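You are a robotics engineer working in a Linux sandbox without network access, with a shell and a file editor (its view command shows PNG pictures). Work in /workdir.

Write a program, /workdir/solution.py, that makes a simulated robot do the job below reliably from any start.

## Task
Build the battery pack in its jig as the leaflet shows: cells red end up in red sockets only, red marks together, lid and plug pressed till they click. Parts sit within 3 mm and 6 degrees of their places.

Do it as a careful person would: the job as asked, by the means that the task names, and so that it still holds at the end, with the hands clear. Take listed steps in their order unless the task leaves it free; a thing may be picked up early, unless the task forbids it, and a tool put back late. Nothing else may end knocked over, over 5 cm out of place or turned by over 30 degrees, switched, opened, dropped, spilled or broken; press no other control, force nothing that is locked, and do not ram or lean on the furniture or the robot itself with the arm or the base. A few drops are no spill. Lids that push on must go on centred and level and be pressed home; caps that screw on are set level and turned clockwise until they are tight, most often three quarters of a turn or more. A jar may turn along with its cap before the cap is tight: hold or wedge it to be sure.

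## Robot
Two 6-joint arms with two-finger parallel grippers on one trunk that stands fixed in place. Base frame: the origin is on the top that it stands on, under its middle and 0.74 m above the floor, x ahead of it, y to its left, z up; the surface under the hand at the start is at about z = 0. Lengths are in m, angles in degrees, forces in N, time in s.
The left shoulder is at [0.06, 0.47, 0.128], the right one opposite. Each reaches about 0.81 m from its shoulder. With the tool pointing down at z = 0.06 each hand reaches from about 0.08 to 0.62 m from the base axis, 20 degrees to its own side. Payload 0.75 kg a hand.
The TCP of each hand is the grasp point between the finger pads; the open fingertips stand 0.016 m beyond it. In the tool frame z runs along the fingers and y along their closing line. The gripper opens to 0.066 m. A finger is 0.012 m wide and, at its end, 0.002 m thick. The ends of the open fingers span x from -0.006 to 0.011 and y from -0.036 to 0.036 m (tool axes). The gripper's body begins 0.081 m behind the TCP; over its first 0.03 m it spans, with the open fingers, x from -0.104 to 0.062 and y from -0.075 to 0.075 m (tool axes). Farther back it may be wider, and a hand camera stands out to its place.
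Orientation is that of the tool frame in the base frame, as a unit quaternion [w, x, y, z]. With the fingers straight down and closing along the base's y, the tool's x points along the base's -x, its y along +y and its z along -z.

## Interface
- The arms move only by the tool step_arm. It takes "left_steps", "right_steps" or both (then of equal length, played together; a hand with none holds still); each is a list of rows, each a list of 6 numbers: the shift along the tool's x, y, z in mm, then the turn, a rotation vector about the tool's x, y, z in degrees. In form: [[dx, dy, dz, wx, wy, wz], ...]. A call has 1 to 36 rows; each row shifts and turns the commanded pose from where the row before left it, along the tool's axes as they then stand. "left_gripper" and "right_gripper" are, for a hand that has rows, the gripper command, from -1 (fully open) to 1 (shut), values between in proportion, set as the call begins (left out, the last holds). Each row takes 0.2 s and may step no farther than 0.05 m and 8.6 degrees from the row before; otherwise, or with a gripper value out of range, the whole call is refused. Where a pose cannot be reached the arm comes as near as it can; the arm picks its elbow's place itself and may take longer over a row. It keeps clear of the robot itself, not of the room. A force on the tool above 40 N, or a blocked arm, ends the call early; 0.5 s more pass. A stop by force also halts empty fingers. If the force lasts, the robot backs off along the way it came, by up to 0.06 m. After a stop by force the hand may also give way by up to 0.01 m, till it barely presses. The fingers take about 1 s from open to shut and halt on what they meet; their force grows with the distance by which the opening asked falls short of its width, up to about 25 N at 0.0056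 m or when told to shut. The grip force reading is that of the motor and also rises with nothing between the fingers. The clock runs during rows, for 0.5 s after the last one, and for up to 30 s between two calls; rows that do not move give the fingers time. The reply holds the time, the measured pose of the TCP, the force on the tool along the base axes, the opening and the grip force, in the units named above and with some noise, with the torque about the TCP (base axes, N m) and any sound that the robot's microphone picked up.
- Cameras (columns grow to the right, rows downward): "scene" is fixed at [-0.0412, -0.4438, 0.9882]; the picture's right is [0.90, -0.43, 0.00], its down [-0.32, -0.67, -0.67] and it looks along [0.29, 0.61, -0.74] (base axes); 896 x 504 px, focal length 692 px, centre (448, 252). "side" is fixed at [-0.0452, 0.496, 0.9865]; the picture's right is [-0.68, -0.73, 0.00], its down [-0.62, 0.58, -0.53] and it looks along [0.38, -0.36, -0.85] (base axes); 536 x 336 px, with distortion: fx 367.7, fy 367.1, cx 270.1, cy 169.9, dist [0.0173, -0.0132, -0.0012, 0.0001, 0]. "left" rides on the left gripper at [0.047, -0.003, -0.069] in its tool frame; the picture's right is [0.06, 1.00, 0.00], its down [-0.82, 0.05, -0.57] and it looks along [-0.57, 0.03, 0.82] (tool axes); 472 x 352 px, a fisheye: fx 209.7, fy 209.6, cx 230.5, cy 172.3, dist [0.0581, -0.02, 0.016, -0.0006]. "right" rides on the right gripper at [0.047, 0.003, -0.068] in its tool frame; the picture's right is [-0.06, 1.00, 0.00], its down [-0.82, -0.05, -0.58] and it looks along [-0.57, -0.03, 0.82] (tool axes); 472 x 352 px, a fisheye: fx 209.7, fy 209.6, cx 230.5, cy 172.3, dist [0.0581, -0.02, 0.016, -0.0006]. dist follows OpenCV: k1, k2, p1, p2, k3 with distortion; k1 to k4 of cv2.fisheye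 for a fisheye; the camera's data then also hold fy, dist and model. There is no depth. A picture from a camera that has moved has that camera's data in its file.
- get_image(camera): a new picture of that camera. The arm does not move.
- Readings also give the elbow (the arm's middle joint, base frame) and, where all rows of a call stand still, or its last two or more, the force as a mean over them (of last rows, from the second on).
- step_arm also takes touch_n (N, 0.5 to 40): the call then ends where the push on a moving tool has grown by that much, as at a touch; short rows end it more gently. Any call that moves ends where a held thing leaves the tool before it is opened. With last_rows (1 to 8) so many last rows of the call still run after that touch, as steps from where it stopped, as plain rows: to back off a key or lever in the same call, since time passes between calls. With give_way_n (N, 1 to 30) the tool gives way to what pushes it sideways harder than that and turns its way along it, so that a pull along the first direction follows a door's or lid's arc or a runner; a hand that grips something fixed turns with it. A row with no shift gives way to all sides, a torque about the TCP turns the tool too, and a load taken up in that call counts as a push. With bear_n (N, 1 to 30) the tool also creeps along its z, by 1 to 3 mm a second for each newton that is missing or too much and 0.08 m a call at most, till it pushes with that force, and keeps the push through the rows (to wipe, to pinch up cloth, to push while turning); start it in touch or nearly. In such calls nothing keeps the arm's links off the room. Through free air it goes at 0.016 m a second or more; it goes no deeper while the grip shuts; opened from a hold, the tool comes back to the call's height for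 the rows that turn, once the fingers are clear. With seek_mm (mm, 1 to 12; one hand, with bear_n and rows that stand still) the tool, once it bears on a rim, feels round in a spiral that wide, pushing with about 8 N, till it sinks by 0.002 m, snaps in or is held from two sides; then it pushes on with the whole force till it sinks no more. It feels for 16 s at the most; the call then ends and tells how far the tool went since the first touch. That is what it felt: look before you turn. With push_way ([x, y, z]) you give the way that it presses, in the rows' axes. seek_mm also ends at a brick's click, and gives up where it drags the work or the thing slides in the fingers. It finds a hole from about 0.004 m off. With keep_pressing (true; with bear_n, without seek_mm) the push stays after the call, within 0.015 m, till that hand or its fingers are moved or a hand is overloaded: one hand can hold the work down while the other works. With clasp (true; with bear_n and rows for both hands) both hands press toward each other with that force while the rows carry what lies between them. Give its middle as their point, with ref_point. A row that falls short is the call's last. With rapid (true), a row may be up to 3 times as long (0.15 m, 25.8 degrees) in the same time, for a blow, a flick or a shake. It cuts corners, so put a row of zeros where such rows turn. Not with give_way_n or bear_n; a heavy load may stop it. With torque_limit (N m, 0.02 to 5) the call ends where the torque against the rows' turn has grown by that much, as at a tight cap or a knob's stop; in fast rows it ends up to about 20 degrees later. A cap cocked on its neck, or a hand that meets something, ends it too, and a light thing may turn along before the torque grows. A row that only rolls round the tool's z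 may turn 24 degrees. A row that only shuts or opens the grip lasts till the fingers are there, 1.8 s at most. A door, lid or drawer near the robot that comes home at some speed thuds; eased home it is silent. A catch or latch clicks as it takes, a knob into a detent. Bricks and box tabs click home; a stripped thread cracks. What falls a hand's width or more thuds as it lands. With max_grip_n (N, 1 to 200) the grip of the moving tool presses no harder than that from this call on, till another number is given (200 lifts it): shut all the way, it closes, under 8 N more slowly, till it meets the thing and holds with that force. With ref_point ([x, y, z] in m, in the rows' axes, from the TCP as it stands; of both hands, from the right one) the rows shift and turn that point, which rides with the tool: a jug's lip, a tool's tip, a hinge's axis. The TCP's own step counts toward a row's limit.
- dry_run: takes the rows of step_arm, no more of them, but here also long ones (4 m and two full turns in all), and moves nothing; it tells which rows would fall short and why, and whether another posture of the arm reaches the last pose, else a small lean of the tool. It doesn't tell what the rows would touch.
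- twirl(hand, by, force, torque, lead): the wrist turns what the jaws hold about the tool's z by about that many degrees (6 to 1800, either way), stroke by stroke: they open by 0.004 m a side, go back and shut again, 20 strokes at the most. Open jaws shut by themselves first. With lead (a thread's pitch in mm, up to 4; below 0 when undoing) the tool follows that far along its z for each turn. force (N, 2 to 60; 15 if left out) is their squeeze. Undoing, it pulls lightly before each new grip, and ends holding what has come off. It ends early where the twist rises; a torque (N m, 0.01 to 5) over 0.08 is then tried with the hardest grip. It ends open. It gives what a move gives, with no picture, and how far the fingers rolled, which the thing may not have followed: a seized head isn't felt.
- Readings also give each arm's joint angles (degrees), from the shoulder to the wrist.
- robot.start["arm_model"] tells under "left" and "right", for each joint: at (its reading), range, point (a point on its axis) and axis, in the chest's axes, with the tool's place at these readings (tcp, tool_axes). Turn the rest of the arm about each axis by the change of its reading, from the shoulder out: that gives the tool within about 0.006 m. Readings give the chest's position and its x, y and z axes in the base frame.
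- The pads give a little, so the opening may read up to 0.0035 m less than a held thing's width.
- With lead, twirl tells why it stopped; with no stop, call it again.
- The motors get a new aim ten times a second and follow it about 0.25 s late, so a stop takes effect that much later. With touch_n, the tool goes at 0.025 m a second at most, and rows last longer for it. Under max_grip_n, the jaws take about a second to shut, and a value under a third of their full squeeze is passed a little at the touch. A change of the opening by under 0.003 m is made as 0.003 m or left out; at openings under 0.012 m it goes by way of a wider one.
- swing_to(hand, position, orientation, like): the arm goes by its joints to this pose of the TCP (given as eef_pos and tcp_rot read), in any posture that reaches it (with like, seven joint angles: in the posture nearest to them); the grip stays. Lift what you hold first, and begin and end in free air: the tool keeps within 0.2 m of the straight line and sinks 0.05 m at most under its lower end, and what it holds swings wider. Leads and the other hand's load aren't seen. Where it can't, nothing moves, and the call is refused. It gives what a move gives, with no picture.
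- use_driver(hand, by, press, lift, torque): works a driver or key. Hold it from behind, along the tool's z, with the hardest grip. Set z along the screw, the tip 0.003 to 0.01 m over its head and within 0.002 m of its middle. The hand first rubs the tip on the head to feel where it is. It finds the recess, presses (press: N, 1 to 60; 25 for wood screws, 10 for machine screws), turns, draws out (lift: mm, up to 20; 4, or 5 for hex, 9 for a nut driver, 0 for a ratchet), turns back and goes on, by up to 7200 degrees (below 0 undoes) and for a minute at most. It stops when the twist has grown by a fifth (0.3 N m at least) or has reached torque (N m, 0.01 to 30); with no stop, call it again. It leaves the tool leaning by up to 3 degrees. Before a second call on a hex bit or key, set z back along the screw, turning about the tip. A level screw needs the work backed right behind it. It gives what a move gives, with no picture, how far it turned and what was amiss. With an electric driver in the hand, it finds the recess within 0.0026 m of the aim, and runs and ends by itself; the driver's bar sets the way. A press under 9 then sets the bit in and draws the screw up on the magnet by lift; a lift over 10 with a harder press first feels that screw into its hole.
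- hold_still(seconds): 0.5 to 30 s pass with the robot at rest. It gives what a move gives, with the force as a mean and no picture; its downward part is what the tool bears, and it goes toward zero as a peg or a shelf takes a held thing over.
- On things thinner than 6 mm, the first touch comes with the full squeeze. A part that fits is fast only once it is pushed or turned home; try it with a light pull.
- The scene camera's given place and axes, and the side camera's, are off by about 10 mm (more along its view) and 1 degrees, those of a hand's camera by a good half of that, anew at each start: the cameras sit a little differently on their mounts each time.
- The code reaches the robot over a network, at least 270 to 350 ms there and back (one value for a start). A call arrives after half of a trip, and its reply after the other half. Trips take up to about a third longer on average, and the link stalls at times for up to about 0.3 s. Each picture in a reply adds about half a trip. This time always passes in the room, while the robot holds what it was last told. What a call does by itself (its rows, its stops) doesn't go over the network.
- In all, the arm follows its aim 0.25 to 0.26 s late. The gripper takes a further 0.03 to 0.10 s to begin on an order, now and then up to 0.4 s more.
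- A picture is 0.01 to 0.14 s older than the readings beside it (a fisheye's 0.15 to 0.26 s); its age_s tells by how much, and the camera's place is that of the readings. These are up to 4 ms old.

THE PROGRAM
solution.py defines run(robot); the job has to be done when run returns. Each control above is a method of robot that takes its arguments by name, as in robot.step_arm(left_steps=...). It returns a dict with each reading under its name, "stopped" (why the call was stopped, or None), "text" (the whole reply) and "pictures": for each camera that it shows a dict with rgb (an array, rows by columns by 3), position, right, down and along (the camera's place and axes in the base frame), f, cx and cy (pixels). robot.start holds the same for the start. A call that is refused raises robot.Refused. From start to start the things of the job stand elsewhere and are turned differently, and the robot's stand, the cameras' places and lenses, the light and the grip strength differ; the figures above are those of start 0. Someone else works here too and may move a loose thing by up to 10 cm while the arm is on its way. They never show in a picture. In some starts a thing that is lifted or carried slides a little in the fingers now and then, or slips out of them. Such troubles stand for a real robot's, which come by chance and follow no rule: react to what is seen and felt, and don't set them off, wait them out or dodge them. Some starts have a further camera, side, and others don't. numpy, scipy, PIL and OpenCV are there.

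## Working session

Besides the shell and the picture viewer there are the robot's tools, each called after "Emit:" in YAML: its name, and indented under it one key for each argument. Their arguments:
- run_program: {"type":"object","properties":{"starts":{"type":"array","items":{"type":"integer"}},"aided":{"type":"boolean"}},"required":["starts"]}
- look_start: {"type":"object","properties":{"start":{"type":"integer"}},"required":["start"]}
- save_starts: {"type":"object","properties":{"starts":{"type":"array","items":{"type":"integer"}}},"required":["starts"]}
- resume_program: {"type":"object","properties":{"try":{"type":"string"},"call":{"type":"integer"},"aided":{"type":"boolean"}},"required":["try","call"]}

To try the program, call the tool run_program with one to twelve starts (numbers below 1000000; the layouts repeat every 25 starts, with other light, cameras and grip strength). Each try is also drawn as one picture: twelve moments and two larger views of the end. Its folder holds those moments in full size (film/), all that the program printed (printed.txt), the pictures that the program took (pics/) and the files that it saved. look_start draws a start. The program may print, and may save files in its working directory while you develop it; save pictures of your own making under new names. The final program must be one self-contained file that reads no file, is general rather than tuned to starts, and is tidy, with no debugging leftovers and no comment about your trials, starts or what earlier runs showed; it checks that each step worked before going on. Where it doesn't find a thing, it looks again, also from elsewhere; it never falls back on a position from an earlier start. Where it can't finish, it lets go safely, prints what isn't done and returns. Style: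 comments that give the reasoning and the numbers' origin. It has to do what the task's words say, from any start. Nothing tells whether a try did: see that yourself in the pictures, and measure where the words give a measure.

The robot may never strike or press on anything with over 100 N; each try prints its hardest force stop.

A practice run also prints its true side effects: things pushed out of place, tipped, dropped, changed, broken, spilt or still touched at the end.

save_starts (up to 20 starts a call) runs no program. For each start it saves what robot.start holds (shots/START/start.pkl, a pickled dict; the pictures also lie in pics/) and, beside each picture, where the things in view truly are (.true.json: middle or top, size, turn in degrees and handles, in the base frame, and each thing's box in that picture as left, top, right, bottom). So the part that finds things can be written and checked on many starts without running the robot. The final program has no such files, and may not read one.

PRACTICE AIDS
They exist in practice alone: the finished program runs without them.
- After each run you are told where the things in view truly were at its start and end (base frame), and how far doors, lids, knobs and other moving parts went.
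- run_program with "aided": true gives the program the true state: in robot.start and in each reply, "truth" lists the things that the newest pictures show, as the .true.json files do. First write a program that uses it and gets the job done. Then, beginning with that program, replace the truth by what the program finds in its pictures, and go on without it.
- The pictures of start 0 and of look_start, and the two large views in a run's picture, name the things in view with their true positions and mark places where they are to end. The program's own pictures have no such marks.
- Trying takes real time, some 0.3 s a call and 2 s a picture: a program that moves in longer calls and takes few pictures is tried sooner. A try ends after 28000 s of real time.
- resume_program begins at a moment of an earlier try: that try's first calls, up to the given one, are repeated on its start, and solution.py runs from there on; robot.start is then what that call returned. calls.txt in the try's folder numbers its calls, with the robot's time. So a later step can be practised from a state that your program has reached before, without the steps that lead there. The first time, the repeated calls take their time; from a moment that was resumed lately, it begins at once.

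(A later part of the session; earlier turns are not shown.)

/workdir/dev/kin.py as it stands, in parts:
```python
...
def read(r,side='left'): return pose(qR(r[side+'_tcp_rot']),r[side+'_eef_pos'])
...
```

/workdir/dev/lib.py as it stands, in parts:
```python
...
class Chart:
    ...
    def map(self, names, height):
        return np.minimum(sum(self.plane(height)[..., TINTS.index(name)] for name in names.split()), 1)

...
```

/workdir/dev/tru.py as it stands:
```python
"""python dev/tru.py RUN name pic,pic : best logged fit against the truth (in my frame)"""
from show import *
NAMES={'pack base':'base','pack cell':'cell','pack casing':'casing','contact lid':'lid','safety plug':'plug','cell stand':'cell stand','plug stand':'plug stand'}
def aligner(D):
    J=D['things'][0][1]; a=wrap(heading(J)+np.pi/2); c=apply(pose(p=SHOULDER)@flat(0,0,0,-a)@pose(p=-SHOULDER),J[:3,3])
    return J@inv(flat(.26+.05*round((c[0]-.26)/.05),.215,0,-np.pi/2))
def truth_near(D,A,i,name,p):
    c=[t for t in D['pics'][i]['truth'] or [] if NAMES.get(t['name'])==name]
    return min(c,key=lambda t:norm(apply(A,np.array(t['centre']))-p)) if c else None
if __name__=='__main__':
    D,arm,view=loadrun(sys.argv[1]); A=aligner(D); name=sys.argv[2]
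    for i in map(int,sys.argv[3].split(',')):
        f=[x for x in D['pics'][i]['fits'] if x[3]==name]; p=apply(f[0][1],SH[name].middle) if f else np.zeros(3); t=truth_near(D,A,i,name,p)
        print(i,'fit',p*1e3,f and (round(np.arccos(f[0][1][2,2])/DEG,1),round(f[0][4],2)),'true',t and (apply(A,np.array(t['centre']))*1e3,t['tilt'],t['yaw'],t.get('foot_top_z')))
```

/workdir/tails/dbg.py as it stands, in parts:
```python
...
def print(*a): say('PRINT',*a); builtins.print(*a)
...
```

Emit:
run_program:
  starts: [26,30,34,38,45,47]
  aided: true

```text
start 26: the program ran to its end; ended at 2109 s after 1314 calls; force stops 0; side effects: none; picture: runs/023_start26/film.png
truly, at the start (base frame, m): pack base middle [0.287, 0.058, 0.043], turned 165.0 degrees; pack cell middle [0.221, 0.216, 0.035], turned -165.0 degrees; pack cell middle [0.257, 0.431, 0.04], turned -97.0 degrees; pack cell middle [0.308, 0.425, 0.04], turned -97.0 degrees; pack cell middle [0.303, 0.377, 0.04], turned -97.0 degrees; pack cell middle [0.423, 0.256, 0.035], turned 118.0 degrees; pack cell middle [0.36, 0.419, 0.04], turned -97.0 degrees; pack casing middle [0.153, 0.135, 0.035], turned 0.0 degrees; contact lid middle [0.399, -0.062, 0.01], turned 3.0 degrees; safety plug middle [0.471, 0.38, 0.01], turned -149.0 degrees; cell stand middle [0.306, 0.401, 0.011], turned -97.0 degrees; leaflet middle [0.629, -0.505, 0.133], turned -90.0 degrees; plug stand middle [0.439, 0.367, 0.007], turned -100.0 degrees; motor arm middle [0.408, -0.273, 0.018], turned -86.0 degrees; motor arm middle [0.337, -0.273, 0.018], turned -89.0 degrees; motor arm middle [0.265, -0.273, 0.018], turned -93.0 degrees
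truly, at the end (base frame, m): pack base middle [0.31, 0.215, 0.051], turned -90.0 degrees; pack cell middle [0.322, 0.216, 0.051], turned -103.0 degrees; pack cell middle [0.297, 0.215, 0.051], turned -123.0 degrees; pack cell middle [0.297, 0.24, 0.051], turned -124.0 degrees; pack cell middle [0.322, 0.191, 0.051], turned 147.0 degrees; pack cell middle [0.297, 0.19, 0.051], turned -28.0 degrees; pack cell middle [0.323, 0.241, 0.051], turned -120.0 degrees; pack casing middle [0.31, 0.215, 0.051], turned -90.0 degrees; contact lid middle [0.31, 0.215, 0.098], turned -90.0 degrees; safety plug middle [0.492, 0.378, 0.011], turned -14.0 degrees; plug stand middle [0.432, 0.362, 0.007], turned -98.0 degrees; cell stand middle [0.305, 0.401, 0.011], turned -97.0 degrees; leaflet middle [0.601, 0.175, 0.133], turned -91.0 degrees; leaflet middle [0.629, -0.505, 0.133], turned -90.0 degrees; motor arm middle [0.408, -0.273, 0.018], turned -86.0 degrees; motor arm middle [0.337, -0.273, 0.018], turned -89.0 degrees
cell 1: the held thing left the tool
cell 2: the held thing left the tool
cell 4: the held thing left the tool
plug: the fingers did not close on the plug
plug: the plug could not be brought into reach
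plug: the plug could not be brought into reach
plug: the plug could not be brought into reach
plug: the held thing left the tool
plug: the plug could not be brought into reach
plug: the plug could not be brought into reach
plug: the plug could not be brought into reach
Stopped: gave up on the plug.
Not done: plug, pack in the jig.

start 30: the program ran to its end; ended at 1262 s after 747 calls; force stops 0; side effects: none; picture: runs/023_start30/film.png
truly, at the start (base frame, m): pack base middle [0.146, 0.098, 0.043], turned -53.0 degrees; pack cell middle [0.258, 0.182, 0.035], turned 70.0 degrees; pack cell middle [0.274, 0.387, 0.04], turned -83.0 degrees; pack cell middle [0.254, 0.486, 0.035], turned 128.0 degrees; pack cell middle [0.331, 0.346, 0.04], turned -83.0 degrees; pack cell middle [0.455, 0.258, 0.035], turned 68.0 degrees; pack cell middle [0.377, 0.4, 0.04], turned -83.0 degrees; pack casing middle [0.488, 0.091, 0.035], turned 30.0 degrees; contact lid middle [0.274, 0.027, 0.01], turned -73.0 degrees; safety plug middle [0.517, 0.427, 0.007], turned -140.0 degrees; speed controller middle [0.275, -0.14, 0.005], turned -82.0 degrees; flight controller middle [0.355, -0.14, 0.005], turned -104.0 degrees; cell stand middle [0.328, 0.37, 0.011], turned -83.0 degrees; flight camera middle [0.425, -0.141, 0.013], turned -78.0 degrees; plug stand middle [0.485, 0.375, 0.007], turned -90.0 degrees; click-in battery middle [0.515, -0.17, 0.015], turned -95.0 degrees
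truly, at the end (base frame, m): pack base middle [0.36, 0.215, 0.051], turned -90.0 degrees; pack cell middle [0.348, 0.24, 0.051], turned 37.0 degrees; pack cell middle [0.372, 0.19, 0.051], turned -23.0 degrees; pack cell middle [0.372, 0.214, 0.051], turned 124.0 degrees; pack cell middle [0.373, 0.24, 0.051], turned -109.0 degrees; pack cell middle [0.349, 0.19, 0.051], turned 115.0 degrees; pack cell middle [0.348, 0.215, 0.051], turned -127.0 degrees; pack casing middle [0.36, 0.215, 0.051], turned -90.0 degrees; contact lid middle [0.361, 0.215, 0.098], turned -90.0 degrees; safety plug middle [0.361, 0.227, 0.115], turned 91.0 degrees; cell stand middle [0.328, 0.37, 0.011], turned -83.0 degrees; motor arm middle [0.315, -0.273, 0.018], turned -93.0 degrees; motor arm middle [0.252, -0.273, 0.018], turned -88.0 degrees; motor arm middle [0.387, -0.273, 0.018], turned -89.0 degrees; plug stand middle [0.485, 0.375, 0.007], turned -90.0 degrees; motor arm middle [0.458, -0.273, 0.018], turned -86.0 degrees
cell 1: the held thing left the tool
cell 2: the held thing left the tool
cell 4: the held thing left the tool
plug: the held thing left the tool
The battery pack is built.

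start 34: the program ran to its end; ended at 846 s after 504 calls; force stops 0; side effects: none; picture: runs/023_start34/film.png
truly, at the start (base frame, m): pack base middle [0.455, 0.191, 0.043], turned 122.0 degrees; pack cell middle [0.212, 0.281, 0.035], turned -117.0 degrees; pack cell middle [0.209, 0.39, 0.04], turned -88.0 degrees; pack cell middle [0.188, 0.459, 0.035], turned -37.0 degrees; pack cell middle [0.263, 0.344, 0.04], turned -88.0 degrees; pack cell middle [0.472, 0.305, 0.035], turned 98.0 degrees; pack cell middle [0.313, 0.394, 0.04], turned -88.0 degrees; pack casing middle [0.131, 0.132, 0.035], turned 107.0 degrees; contact lid middle [0.433, -0.033, 0.01], turned -114.0 degrees; safety plug middle [0.423, 0.39, 0.013], turned -40.0 degrees; leaflet middle [0.629, -0.505, 0.133], turned -90.0 degrees; motor arm middle [0.408, -0.273, 0.018], turned -86.0 degrees; motor arm middle [0.337, -0.273, 0.018], turned -89.0 degrees; cell stand middle [0.262, 0.368, 0.011], turned -88.0 degrees; motor arm middle [0.265, -0.273, 0.018], turned -93.0 degrees; plug stand middle [0.437, 0.367, 0.007], turned -98.0 degrees
truly, at the end (base frame, m): pack base middle [0.31, 0.215, 0.051], turned -90.0 degrees; pack cell middle [0.298, 0.24, 0.051], turned -149.0 degrees; pack cell middle [0.158, 0.407, 0.01], turned 134.0 degrees; pack cell middle [0.322, 0.24, 0.051], turned 85.0 degrees; pack cell middle [0.298, 0.215, 0.051], turned -103.0 degrees; pack cell middle [0.323, 0.215, 0.051], turned 124.0 degrees; pack cell middle [0.298, 0.19, 0.051], turned -140.0 degrees; pack casing middle [0.131, 0.132, 0.035], turned 107.0 degrees; contact lid middle [0.433, -0.033, 0.01], turned -114.0 degrees; safety plug middle [0.423, 0.39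, 0.013], turned -40.0 degrees; cell stand middle [0.261, 0.368, 0.011], turned -88.0 degrees; leaflet middle [0.629, -0.505, 0.133], turned -90.0 degrees; motor arm middle [0.408, -0.273, 0.018], turned -86.0 degrees; motor arm middle [0.337, -0.273, 0.018], turned -89.0 degrees; motor arm middle [0.265, -0.273, 0.018], turned -93.0 degrees; plug stand middle [0.437, 0.367, 0.007], turned -98.0 degrees
cell 1: the held thing left the tool
cell 2: the held thing left the tool
cell 4: the held thing left the tool
cell 4: the cell is not where it was
cell 6: a finger met something beside the cell
cell 6: a move was refused: row 1 steps farther than a row can; nothing moved
cell 6: a move was refused: row 1 steps farther than a row can; nothing moved
cell 6: a move was refused: row 1 steps farther than a row can; nothing moved
cell 6: a move was refused: row 1 steps farther than a row can; nothing moved
cell 6: a move was refused: row 1 steps farther than a row can; nothing moved
cell 6: a move was refused: row 1 steps farther than a row can; nothing moved
cell 6: a move was refused: row 1 steps farther than a row can; nothing moved
Stopped: gave up on the cell 6.
hand: a move was refused: row 1 steps farther than a row can; nothing moved
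hand: a move was refused: row 1 steps farther than a row can; nothing moved
Not done: cell 6, casing, lid, plug, pack in the jig.

start 38: the program ran to its end; ended at 1521 s after 899 calls; force stops 0; side effects: none; picture: runs/023_start38/film.png
truly, at the start (base frame, m): pack base middle [0.247, 0.079, 0.043], turned -20.0 degrees; pack cell middle [0.172, 0.278, 0.035], turned 108.0 degrees; pack cell middle [0.262, 0.38, 0.04], turned -72.0 degrees; pack cell middle [0.25, 0.504, 0.035], turned 85.0 degrees; pack cell middle [0.327, 0.351, 0.04], turned -72.0 degrees; pack cell middle [0.479, 0.18, 0.035], turned 24.0 degrees; pack cell middle [0.361, 0.413, 0.04], turned -72.0 degrees; pack casing middle [0.441, -0.01, 0.035], turned -82.0 degrees; contact lid middle [0.244, -0.059, 0.01], turned -169.0 degrees; safety plug middle [0.472, 0.508, 0.007], turned -180.0 degrees; cell stand middle [0.319, 0.373, 0.011], turned -72.0 degrees; motor arm middle [0.387, -0.273, 0.018], turned -89.0 degrees; motor arm middle [0.458, -0.273, 0.018], turned -86.0 degrees; motor arm middle [0.315, -0.273, 0.018], turned -93.0 degrees; leaflet middle [0.679, -0.505, 0.133], turned -90.0 degrees; motor arm middle [0.252, -0.273, 0.018], turned -88.0 degrees
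truly, at the end (base frame, m): pack base middle [0.36, 0.215, 0.051], turned -90.0 degrees; pack cell middle [0.372, 0.215, 0.051], turned 173.0 degrees; pack cell middle [0.372, 0.19, 0.051], turned -157.0 degrees; pack cell middle [0.347, 0.19, 0.051], turned -6.0 degrees; pack cell middle [0.348, 0.215, 0.051], turned -85.0 degrees; pack cell middle [0.348, 0.24, 0.051], turned -33.0 degrees; pack cell middle [0.372, 0.24, 0.051], turned -93.0 degrees; pack casing middle [0.359, 0.215, 0.051], turned 90.0 degrees; contact lid middle [0.36, 0.215, 0.097], turned -90.0 degrees; safety plug middle [0.359, 0.227, 0.113], turned -91.0 degrees; cell stand middle [0.319, 0.374, 0.011], turned -72.0 degrees; motor arm middle [0.387, -0.273, 0.018], turned -89.0 degrees; motor arm middle [0.458, -0.273, 0.018], turned -86.0 degrees; plug stand middle [0.485, 0.375, 0.007], turned -90.0 degrees; motor arm middle [0.315, -0.273, 0.018], turned -93.0 degrees; leaflet middle [0.679, -0.505, 0.133], turned -90.0 degrees
cell 1: the held thing left the tool
cell 1: the held thing left the tool
cell 2: the held thing left the tool
cell 4: the held thing left the tool
cell 6: the held thing left the tool
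plug: the held thing left the tool
The battery pack is built.

start 45: the program ran to its end; ended at 978 s after 575 calls; force stops 0; side effects: none; picture: runs/023_start45/film.png
truly, at the start (base frame, m): pack base middle [0.162, 0.141, 0.043], turned -88.0 degrees; pack cell middle [0.192, 0.294, 0.035], turned 132.0 degrees; pack cell middle [0.256, 0.399, 0.04], turned -92.0 degrees; pack cell middle [0.205, 0.486, 0.035], turned 90.0 degrees; pack cell middle [0.306, 0.349, 0.04], turned -92.0 degrees; pack cell middle [0.358, 0.347, 0.04], turned -92.0 degrees; pack cell middle [0.36, 0.395, 0.04], turned -92.0 degrees; pack casing middle [0.457, 0.252, 0.035], turned 157.0 degrees; contact lid middle [0.283, 0.015, 0.01], turned -80.0 degrees; safety plug middle [0.427, 0.439, 0.007], turned 24.0 degrees; leaflet middle [0.629, -0.505, 0.133], turned -90.0 degrees; motor arm middle [0.408, -0.273, 0.018], turned -86.0 degrees; motor arm middle [0.337, -0.273, 0.018], turned -89.0 degrees; motor arm middle [0.265, -0.273, 0.018], turned -93.0 degrees; cell stand middle [0.307, 0.373, 0.011], turned -92.0 degrees; motor arm middle [0.202, -0.273, 0.018], turned -88.0 degrees
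truly, at the end (base frame, m): pack base middle [0.31, 0.215, 0.051], turned -90.0 degrees; pack cell middle [0.323, 0.216, 0.051], turned -170.0 degrees; pack cell middle [0.298, 0.215, 0.051], turned -123.0 degrees; pack cell middle [0.298, 0.19, 0.051], turned -99.0 degrees; pack cell middle [0.322, 0.241, 0.051], turned -34.0 degrees; pack cell middle [0.298, 0.241, 0.051], turned -123.0 degrees; pack cell middle [0.399, 0.243, 0.011], turned -147.0 degrees; pack casing middle [0.466, 0.256, 0.035], turned 153.0 degrees; contact lid middle [0.283, 0.015, 0.01], turned -80.0 degrees; safety plug middle [0.427, 0.439, 0.007], turned 24.0 degrees; leaflet middle [0.629, -0.505, 0.133], turned -90.0 degrees; flight controller middle [0.305, -0.14, 0.005], turned -104.0 degrees; flight camera middle [0.375, -0.141, 0.013], turned -78.0 degrees; motor arm middle [0.408, -0.273, 0.018], turned -86.0 degrees; speed controller middle [0.225, -0.14, 0.005], turned -82.0 degrees; motor arm middle [0.337, -0.273, 0.018], turned -89.0 degrees
cell 1: the held thing left the tool
cell 2: the held thing left the tool
cell 4: the held thing left the tool
cell 6: the cell lies where the hand can't get at it
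cell 6: the cell lies where the hand can't get at it
cell 6: the cell lies where the hand can't get at it
cell 6: the cell lies where the hand can't get at it
cell 6: the cell lies where the hand can't get at it
cell 6: the cell lies where the hand can't get at it
cell 6: the cell lies where the hand can't get at it
cell 6: the cell lies where the hand can't get at it
Stopped: gave up on the cell 6.
Not done: cell 6, casing, lid, plug, pack in the jig.

start 47: the program ran to its end; ended at 1335 s after 802 calls; force stops 0; side effects: none; picture: runs/023_start47/film.png
truly, at the start (base frame, m): pack base middle [0.2, 0.194, 0.043], turned 39.0 degrees; pack cell middle [0.205, 0.281, 0.035], turned 72.0 degrees; pack cell middle [0.209, 0.422, 0.04], turned -89.0 degrees; pack cell middle [0.429, 0.346, 0.035], turned 69.0 degrees; pack cell middle [0.262, 0.375, 0.04], turned -89.0 degrees; pack cell middle [0.477, 0.141, 0.035], turned -155.0 degrees; pack cell middle [0.313, 0.424, 0.04], turned -89.0 degrees; pack casing middle [0.488, 0.031, 0.035], turned 53.0 degrees; contact lid middle [0.237, 0.017, 0.01], turned -114.0 degrees; safety plug middle [0.46, 0.466, 0.007], turned 100.0 degrees; speed controller middle [0.275, -0.14, 0.005], turned -82.0 degrees; flight controller middle [0.355, -0.14, 0.005], turned -104.0 degrees; cell stand middle [0.261, 0.399, 0.011], turned -89.0 degrees; flight camera middle [0.425, -0.141, 0.013], turned -78.0 degrees; plug stand middle [0.485, 0.375, 0.007], turned -90.0 degrees; click-in battery middle [0.515, -0.17, 0.015], turned -95.0 degrees
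truly, at the end (base frame, m): pack base middle [0.36, 0.215, 0.051], turned -90.0 degrees; pack cell middle [0.348, 0.239, 0.051], turned 41.0 degrees; pack cell middle [0.348, 0.215, 0.051], turned -121.0 degrees; pack cell middle [0.348, 0.189, 0.051], turned 128.0 degrees; pack cell middle [0.373, 0.189, 0.051], turned 167.0 degrees; pack cell middle [0.373, 0.215, 0.051], turned -109.0 degrees; pack cell middle [0.372, 0.24, 0.051], turned -128.0 degrees; pack casing middle [0.36, 0.215, 0.051], turned 90.0 degrees; contact lid middle [0.36, 0.215, 0.097], turned -90.0 degrees; safety plug middle [0.36, 0.227, 0.113], turned -89.0 degrees; motor arm middle [0.315, -0.273, 0.018], turned -93.0 degrees; motor arm middle [0.252, -0.273, 0.018], turned -88.0 degrees; motor arm middle [0.387, -0.273, 0.018], turned -89.0 degrees; plug stand middle [0.485, 0.375, 0.007], turned -90.0 degrees; cell stand middle [0.261, 0.399, 0.011], turned -89.0 degrees; motor arm middle [0.458, -0.273, 0.018], turned -86.0 degrees
cell 1: the held thing left the tool
cell 2: the held thing left the tool
cell 4: the held thing left the tool
plug: the held thing left the tool
The battery pack is built.
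```

```bash
cd /workdir && python dev/summ.py 023 | sed 's/\[[a-zA-Z]* pack cell[^]]*\] tilt [0-9]*\]//g; s/{thud[^}]*}//g; s/DROP forced/D/g' | cut -c1-230; grep -v "   fit\|^ SURVEY\|  line\|INSPECT" runs/023_start26/log.txt | grep -i "plug" | cut -c1-150 | head -24; awk '/STEP cell 6/,0' runs/023_start34/log.txt | cut -c1-170 | head -12
```

```text
start26 FAILED c1:1[D0.24]! c2:1[D0.16]! c4:1[D0.05]!~+8s c5:1(Fce)~+11s c6:1~+36s lid:1(Fli) plug:0<the fingers did not close on the pl>!(Fpl)~+7s(Fpl)(Fpl)<the plug could not be brought into >!(Fpl)~+2s(Fpl)~+7s(Fpl)~+7s<the plu
start30 BUILT c1:1[D0.01]! c2:1[D0.30]! c3:1~+34s c4:1[D0.06]! c5:1(Fce)~+42s casing:1(Fca) plug:1s[D0.33]!~+2s~+37s pack in the jig:0 t 1261.4 cpu 53
start34 FAILED c1:1[D-0.20]! c2:1[D0.61]! c4:1[D0.17]!<the cell is not where it was>!(Fce)~+2s~+11s c6:0(Fce)<a finger met something beside the c><a move was refused: row 1 steps far>xN<gave up on the cell 6.><a move was refused: 
start38 BUILT base:1~+10s c1:1[D0.24]![DROP +3s [pick]]! c2:1[D0.17]! c4:1[D0.50]!~+2s c6:1[DROP +12s [travel, insert]]!(Fce)~+9s casing:2~+14s lid:1~+10sP plug:1s[D0.37]!~+18s! pack in the jig:0![MISSED pack base [0.36, 0.215, 0.
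start45 FAILED base:2 c1:1[D0.32]! c2:1[D0.37]!~+36s c4:1[D0.53]! c5:1~+39s c6:0<the cell lies where the hand can't >!<the cell lies where the hand can't >xN<gave up on the cell 6.><cell 6, casing, lid, plug, pack in > t 978.0 cpu
start47 BUILT c1:1[D0.47]! c2:1[D0.53]! c4:1[D0.33]! c5:2(Fce)~+2s~+29s casing:1(Fca) lid:1P plug:1s(Fpl)~+2s[D-0.11]! pack in the jig:0 t 1335.0 cpu 54
STEP plug t 1001.1
 PICK plug [463.4 376.9  10.4] firm 21.9 30 tilt 35 cost 6.2 q [  5.  20. 112. -45.  54.  91.]
PRINT plug: the fingers did not close on the plug
 PICK plug [461.  374.5  12.4] FETCH 30 42 tilt 2 cost 6.7 q [-14.  19. 105.   1.  55. 136.]
 SLID plug +7s [-2.8  0.7  4.6  1.1  3.6 -0.5] pic 180
 SETDOWN plug [461.7 374.7  12.1]
 PICK plug [461.7 374.7  12.1] FETCH 30 42 tilt 2 cost 6.7 q [-14.  19. 104.   1.  55. 137.]
 SETDOWN plug [462.3 376.5  11.8]
 PICK plug [462.3 376.5  11.8] FETCH 30 42 tilt 1 cost 6.5 q [-14.  20. 104.   1.  55. 137.]
 SETDOWN plug [462.5 376.7  11.7]
PRINT plug: the plug could not be brought into reach
 PICK plug [462.5 376.9  12.1] FETCH 30 42 tilt 3 cost 6.4 q [-14.  19. 106.   1.  53. 137.]
 SLID plug +2s [-2.   0.7  3.7  1.1  2.8 -0. ] pic 202
 SETDOWN plug [463.  377.   11.8]
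 PICK plug [463.  377.   11.8] FETCH 30 42 tilt 3 cost 6.5 q [-14.  19. 105.   1.  53. 136.]
 SLID plug +7s [-2.   0.7  3.9  2.2  2.6  0.2] pic 207
 SETDOWN plug [463.6 379.2  11.6]
 PICK plug [463.6 379.2  11.6] FETCH 30 42 tilt 3 cost 6.3 q [-13.  19. 105.   1.  53. 135.]
 SLID plug +7s [-2.1  0.7  4.   2.4  2.9 -0.6] pic 211
 SETDOWN plug [463.7 380.4  11.6]
PRINT plug: the plug could not be brought into reach
 PICK plug [464.8 381.8  12. ] FETCH 30 42 tilt 2 cost 6.2 q [-13.  19. 105.   1.  54. 133.]
 SETDOWN plug [464.1 381.3  11.9]
 PICK plug [464.1 381.3  11.9] FETCH 30 42 tilt 2 cost 6.2 q [-13.  19. 105.   1.  54. 132.]
STEP cell 6 t 821.0
 PICK cell [161.5 397.7  11.2] FETCH 21 30 tilt 15 cost 16.1 q [-50. -17. 153.  -0.  59.  88.]
   fit cell pic121 q0.99 n98 [ 0.6  0.1 -0.1  0.1 -0.1 -0.1] at [162.3 397.9  11.1]
  call t829.9 {}  ["left hand out of reach, approached as far as the arm can: row 4 (row 4: the arm would meet the robot's body; short by 0.009 m and 0.0 degrees)"] open 
   fit cell pic122 q0.93 n123 [ 0.1 -0.1  0.   0.1 -0.1 -0.1] at [162.3 397.8  11.1]
  call t832.9 {}  ["left hand out of reach, approached as far as the arm can: row 1 (row 1: the arm would meet the robot's body; short by 0.015 m and 2.0 degrees)"] open 
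  call t834.0 {}  ["left hand out of reach, approached as far as the arm can: row 1 (row 1: the arm would meet the robot's body; short by 0.016 m and 2.0 degrees)"] open 
  call t835.1 {}  ["left hand out of reach, approached as far as the arm can: row 1 (row 1: the arm would meet the robot's body; short by 0.015 m and 2.0 degrees)"] open 
  call t836.1 {}  ["left hand out of reach, approached as far as the arm can: row 1 (row 1: the arm would meet the robot's body; short by 0.016 m and 2.0 degrees)"] open 
PRINT cell 6: a finger met something beside the cell
PRINT cell 6: a move was refused: row 1 steps farther than a row can; nothing moved
PRINT cell 6: a move was refused: row 1 steps farther than a row can; nothing moved
```

```bash
cd /workdir && python dev/show.py 023_start26 176,177,178,179,180,181 2 3 240;  python dev/tru.py 023_start26 plug 176,177,178,179,180,181 | sed 's/np.float64//g; s/array//g';  awk '/STEP plug/,0' runs/023_start26/log.txt | grep  "fit plug\|SURVEY\|PICK" | cut -c1-170 | head -8; awk '/STEP pack/,0' runs/023_start38/log.txt | cut -c1-170 | grep -v "TRUTH MISSED pack cell"| head -20
```

```text
176 fit [0. 0. 0.] [] true (([460.88, 375.63,  11.09]), 90, -61.0, [0.0, 0.022])
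177 fit [461.38 374.96  12.37] ((90.2), (0.8)) true (([460.88, 375.63,  11.09]), 90, -61.0, [0.0, 0.022])
178 fit [461.47 374.95  12.15] ((90.2), (0.87)) true (([460.88, 375.63,  11.09]), 90, -61.0, [0.0, 0.022])
179 fit [458.19 372.37  37.69] ((89.6), (0.86)) true (([459.87, 373.6 ,  41.09]), 90, 13.0, [0.03, 0.052])
180 fit [461.22 374.38 126.52] ((89.6), (0.84)) true (([462.88, 376.5 , 130.09]), 90, -163.0, [0.119, 0.141])
181 fit [462.92 376.93  12.23] ((90.3), (0.67)) true (([462.89, 377.62,  11.09]), 90, -62.0, [0.0, 0.022])
 SURVEY pic 163 jig [301 214   8]; pack [301 213  58]; cell stand [297 399  12]; plug stand [431 364   8]; plug [463 377  10]; leaflet [597 172 128]
 PICK plug [463.4 376.9  10.4] firm 21.9 30 tilt 35 cost 6.2 q [  5.  20. 112. -45.  54.  91.]
   fit plug pic164 q0.87 n77 [0.1 0.6 0.3 0.1 0.2 1.1] at [463.5 377.5  10.7]
   fit plug pic165 q0.85 n105 [ 0.5 -0.7 -0.5 -0.3  0.6  0.2] at [464.  376.8  10.3]
   fit plug pic167 q0.40 n87 [ 0.8  2.3  2.5 -1.3 -2.2 -0.1] at [302.1 227.4 116.2]
   fit plug pic167 q0.41 n87 [ 0.6  2.5  0.9 -1.4 -1.7 -0.1] at [301.9 227.7 118.2]
   fit plug pic167 q0.34 n87 [ 0.3  1.3 -0.3 -0.8 -0.4 -0.4] at [301.6 226.5 120.6]
 SURVEY pic 176 jig [301 214   8]; pack [301 213  58]; cell stand [297 399  13]; plug stand [425 360   8]; plug [461 375  12]; leaflet [597 172 128]
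STEP pack in the jig t 1373.3
   fit casing pic213 q0.76 n687 [ 2.9 -0.9  0.  -0.5 -0.8 -0.1] at [362.6 207.8   8. ]
   fit casing pic213 q0.77 n688 [ 3.  -0.8 -4.2 -0.5 -0.8 -0.1] at [362.7 207.8   8. ]
   fit casing pic213 q0.76 n689 [ 2.9 -0.8 -8.4 -0.5 -0.8 -0.1] at [362.6 207.8   8. ]
 INSPECT False inf [ 3.  -0.8  0. ] pic 213
 SURVEY pic 222 jig [360 209   8]; casing [362 208  69]; cell stand [321 368  11]; plug stand [487 366   6]; leaflet [665 223 128]
 TRUTH MISSED pack base [0.36, 0.215, 0.051] tilt 0 yaw -90.0 pic 222
 TRUTH MISSED pack casing [0.36, 0.215, 0.051] tilt 0 yaw 90.0 pic 222
 TRUTH MISSED contact lid [0.36, 0.215, 0.097] tilt 0 yaw -90.0 pic 222
 TRUTH MISSED safety plug [0.36, 0.227, 0.113] tilt 3 yaw -91.0 pic 222
 PICK casing [361.8 208.4  69.2] firm 59.2 66 tilt 1 cost 0.4 q [-41.  14. 103.   0.  63.  50.]
   fit casing pic223 q0.88 n399 [ 1.2 -0.3 -0.  -0.4 -0.8  0. ] at [363.9 207.5   8. ]
   fit casing pic224 q0.69 n480 [-0.2  0.3  0.   0.4 -0.1 -0. ] at [363.7 207.8   8. ]
   fit casing(held) pic225 q0.59 n372 [ 0.3 -0.3 -0.2 -0.2  0.7  0.3] at [360.6 210.   29.8]
   fit casing pic225 q0.57 n368 [-0.4 -0.  -0.2 -0.1  1.2  0.3] at [360.  210.2  29.8]
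   fit casing pic225 q0.58 n370 [-0.4 -0.   5.8 -0.1  1.2  0.3] at [360.  210.2  29.8]
   fit casing(held) pic226 q0.46 n371 [ 0.6 -0.3 -0.3 -0.2  0.5  0.3] at [358.7 208.3 101.7]
   fit casing pic226 q0.55 n371 [-0.4 -0.  -0.2 -0.   1.2  0.3] at [357.7 208.6 101.7]
   fit casing pic226 q0.54 n369 [-0.4 -0.   5.8 -0.1  1.2  0.3] at [357.7 208.6 101.7]
   fit jig pic226 q0.01 n416 [ 0.   0.2 -0.   0.   0.   0. ] at [359.7 208.8  -0. ]
```

View /tmp/s.png

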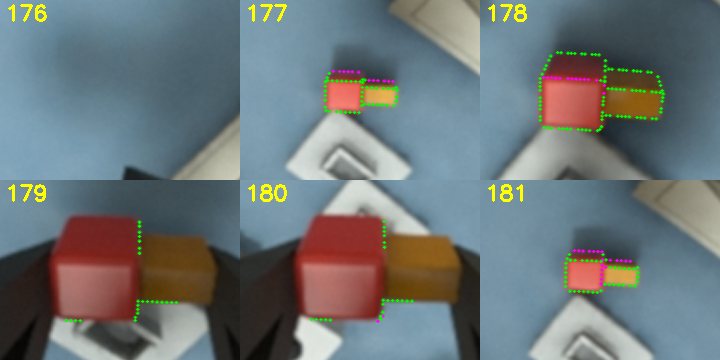

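```bash
cd /workdir && cat > dev/insp.py <<'EOF'
"""quality of the inspection fits, part there or not"""
import glob,re,sys,numpy as np
R={}
for f in glob.glob('/workdir/runs/02[0-9]*/log.txt')+glob.glob('/workdir/runs/019*/log.txt'):
    L=open(f).read().split('\n')
    for k,l in enumerate(L):
        if l.startswith(' INSPECT'):
            m=[re.match(r'   fit (\w+) pic\d+ q([\d.]+)',x) for x in L[k-3:k]]
            R.setdefault((m[0][1],l.split()[1]),[]).append(max(float(x[2]) for x in m))
            off=re.findall(r'\[([^\]]*)\]',l)
            if off and l.split()[1]=='True': R.setdefault((m[0][1],'xy'),[]).append(round(np.hypot(*list(map(float,off[0].split()))[:2]),1))
for k in sorted(R): a=np.sort(R[k]); print(k,len(a),a[:5],a[-6:])
EOF
python dev/insp.py
```

```text
('base', 'False') 4 [0.25 0.65 0.68 0.68] [0.25 0.65 0.68 0.68]
('base', 'True') 30 [0.63 0.63 0.64 0.65 0.66] [0.72 0.72 0.73 0.73 0.74 0.75]
('base', 'xy') 30 [0.2 0.2 0.4 0.4 0.5] [1.8 1.9 2.  2.1 2.2 2.5]
('casing', 'False') 9 [0.22 0.27 0.27 0.27 0.28] [0.27 0.28 0.29 0.29 0.3  0.77]
('casing', 'True') 25 [0.75 0.77 0.8  0.81 0.89] [0.98 0.98 0.98 0.98 0.99 1.  ]
('casing', 'xy') 25 [0.2 0.4 0.5 0.7 0.8] [1.7 2.  2.1 2.1 2.2 2.3]
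('cell', 'False') 84 [0.06 0.06 0.08 0.08 0.09] [0.23 0.23 0.23 0.24 0.69 0.75]
('cell', 'True') 168 [0.6  0.62 0.64 0.64 0.64] [0.93 0.94 0.94 0.94 0.95 0.96]
('cell', 'xy') 168 [0.1 0.1 0.1 0.1 0.2] [1.8 1.8 1.9 1.9 2.1 2.2]
('lid', 'False') 5 [0.13 0.14 0.15 0.2  0.2 ] [0.13 0.14 0.15 0.2  0.2 ]
('lid', 'True') 32 [0.86 0.86 0.87 0.87 0.88] [0.92 0.92 0.92 0.92 0.92 0.95]
('lid', 'xy') 32 [0.  0.1 0.1 0.1 0.1] [1.1 1.1 1.1 1.2 1.3 1.3]
('plug', 'False') 19 [0.32 0.35 0.36 0.37 0.38] [0.74 0.74 0.74 0.76 0.81 0.87]
('plug', 'True') 15 [0.7  0.72 0.72 0.73 0.73] [0.81 0.82 0.84 0.85 0.86 0.87]
('plug', 'xy') 15 [0.3 0.4 0.7 0.7 0.7] [0.9 1.  1.2 1.4 1.7 1.7]
```

```bash
cd /workdir && wc -l src/*.py && ls runs | tail -5 && ls dev tails
```

```text
  134 src/a_geom.py
  191 src/b_arm.py
  315 src/c_view.py
   32 src/d_parts.py
  258 src/e_find.py
  133 src/f_plan.py
  553 src/g_job.py
 1616 total
023_start30
023_start34
023_start38
023_start45
023_start47
dev:
aimerr.py
crop.py
dims.py
ed.py
errfit.py
errfit2.py
fing.py
fitdims.py
fric.py
heights.py
held.py
held2.py
held3.py
held4.py
insp.py
jigs.py
kin.py
label.py
lib.py
models.py
pecks.py
runs
sh2.py
sheet.py
shots
show.py
slides.py
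summ.py
t_cal.py
t_cal2.py
t_cyan.py
t_cyan2.py
t_det.py
t_dims.py
t_dims2.py
t_dims2b.py
t_dims3.py
t_fall.py
t_fall2.py
t_fing.py
t_job.py
t_job2.py
t_lag.py
t_lie.py
t_mem.py
t_p12.py
t_plan.py
t_plug.py
t_settle.py
t_tmp.py
tru.py
vis.py
xlib.py

tails:
collect.py
creep.py
dbg.py
drop.py
f1.py
ins1.py
settle.py
stops.py
```

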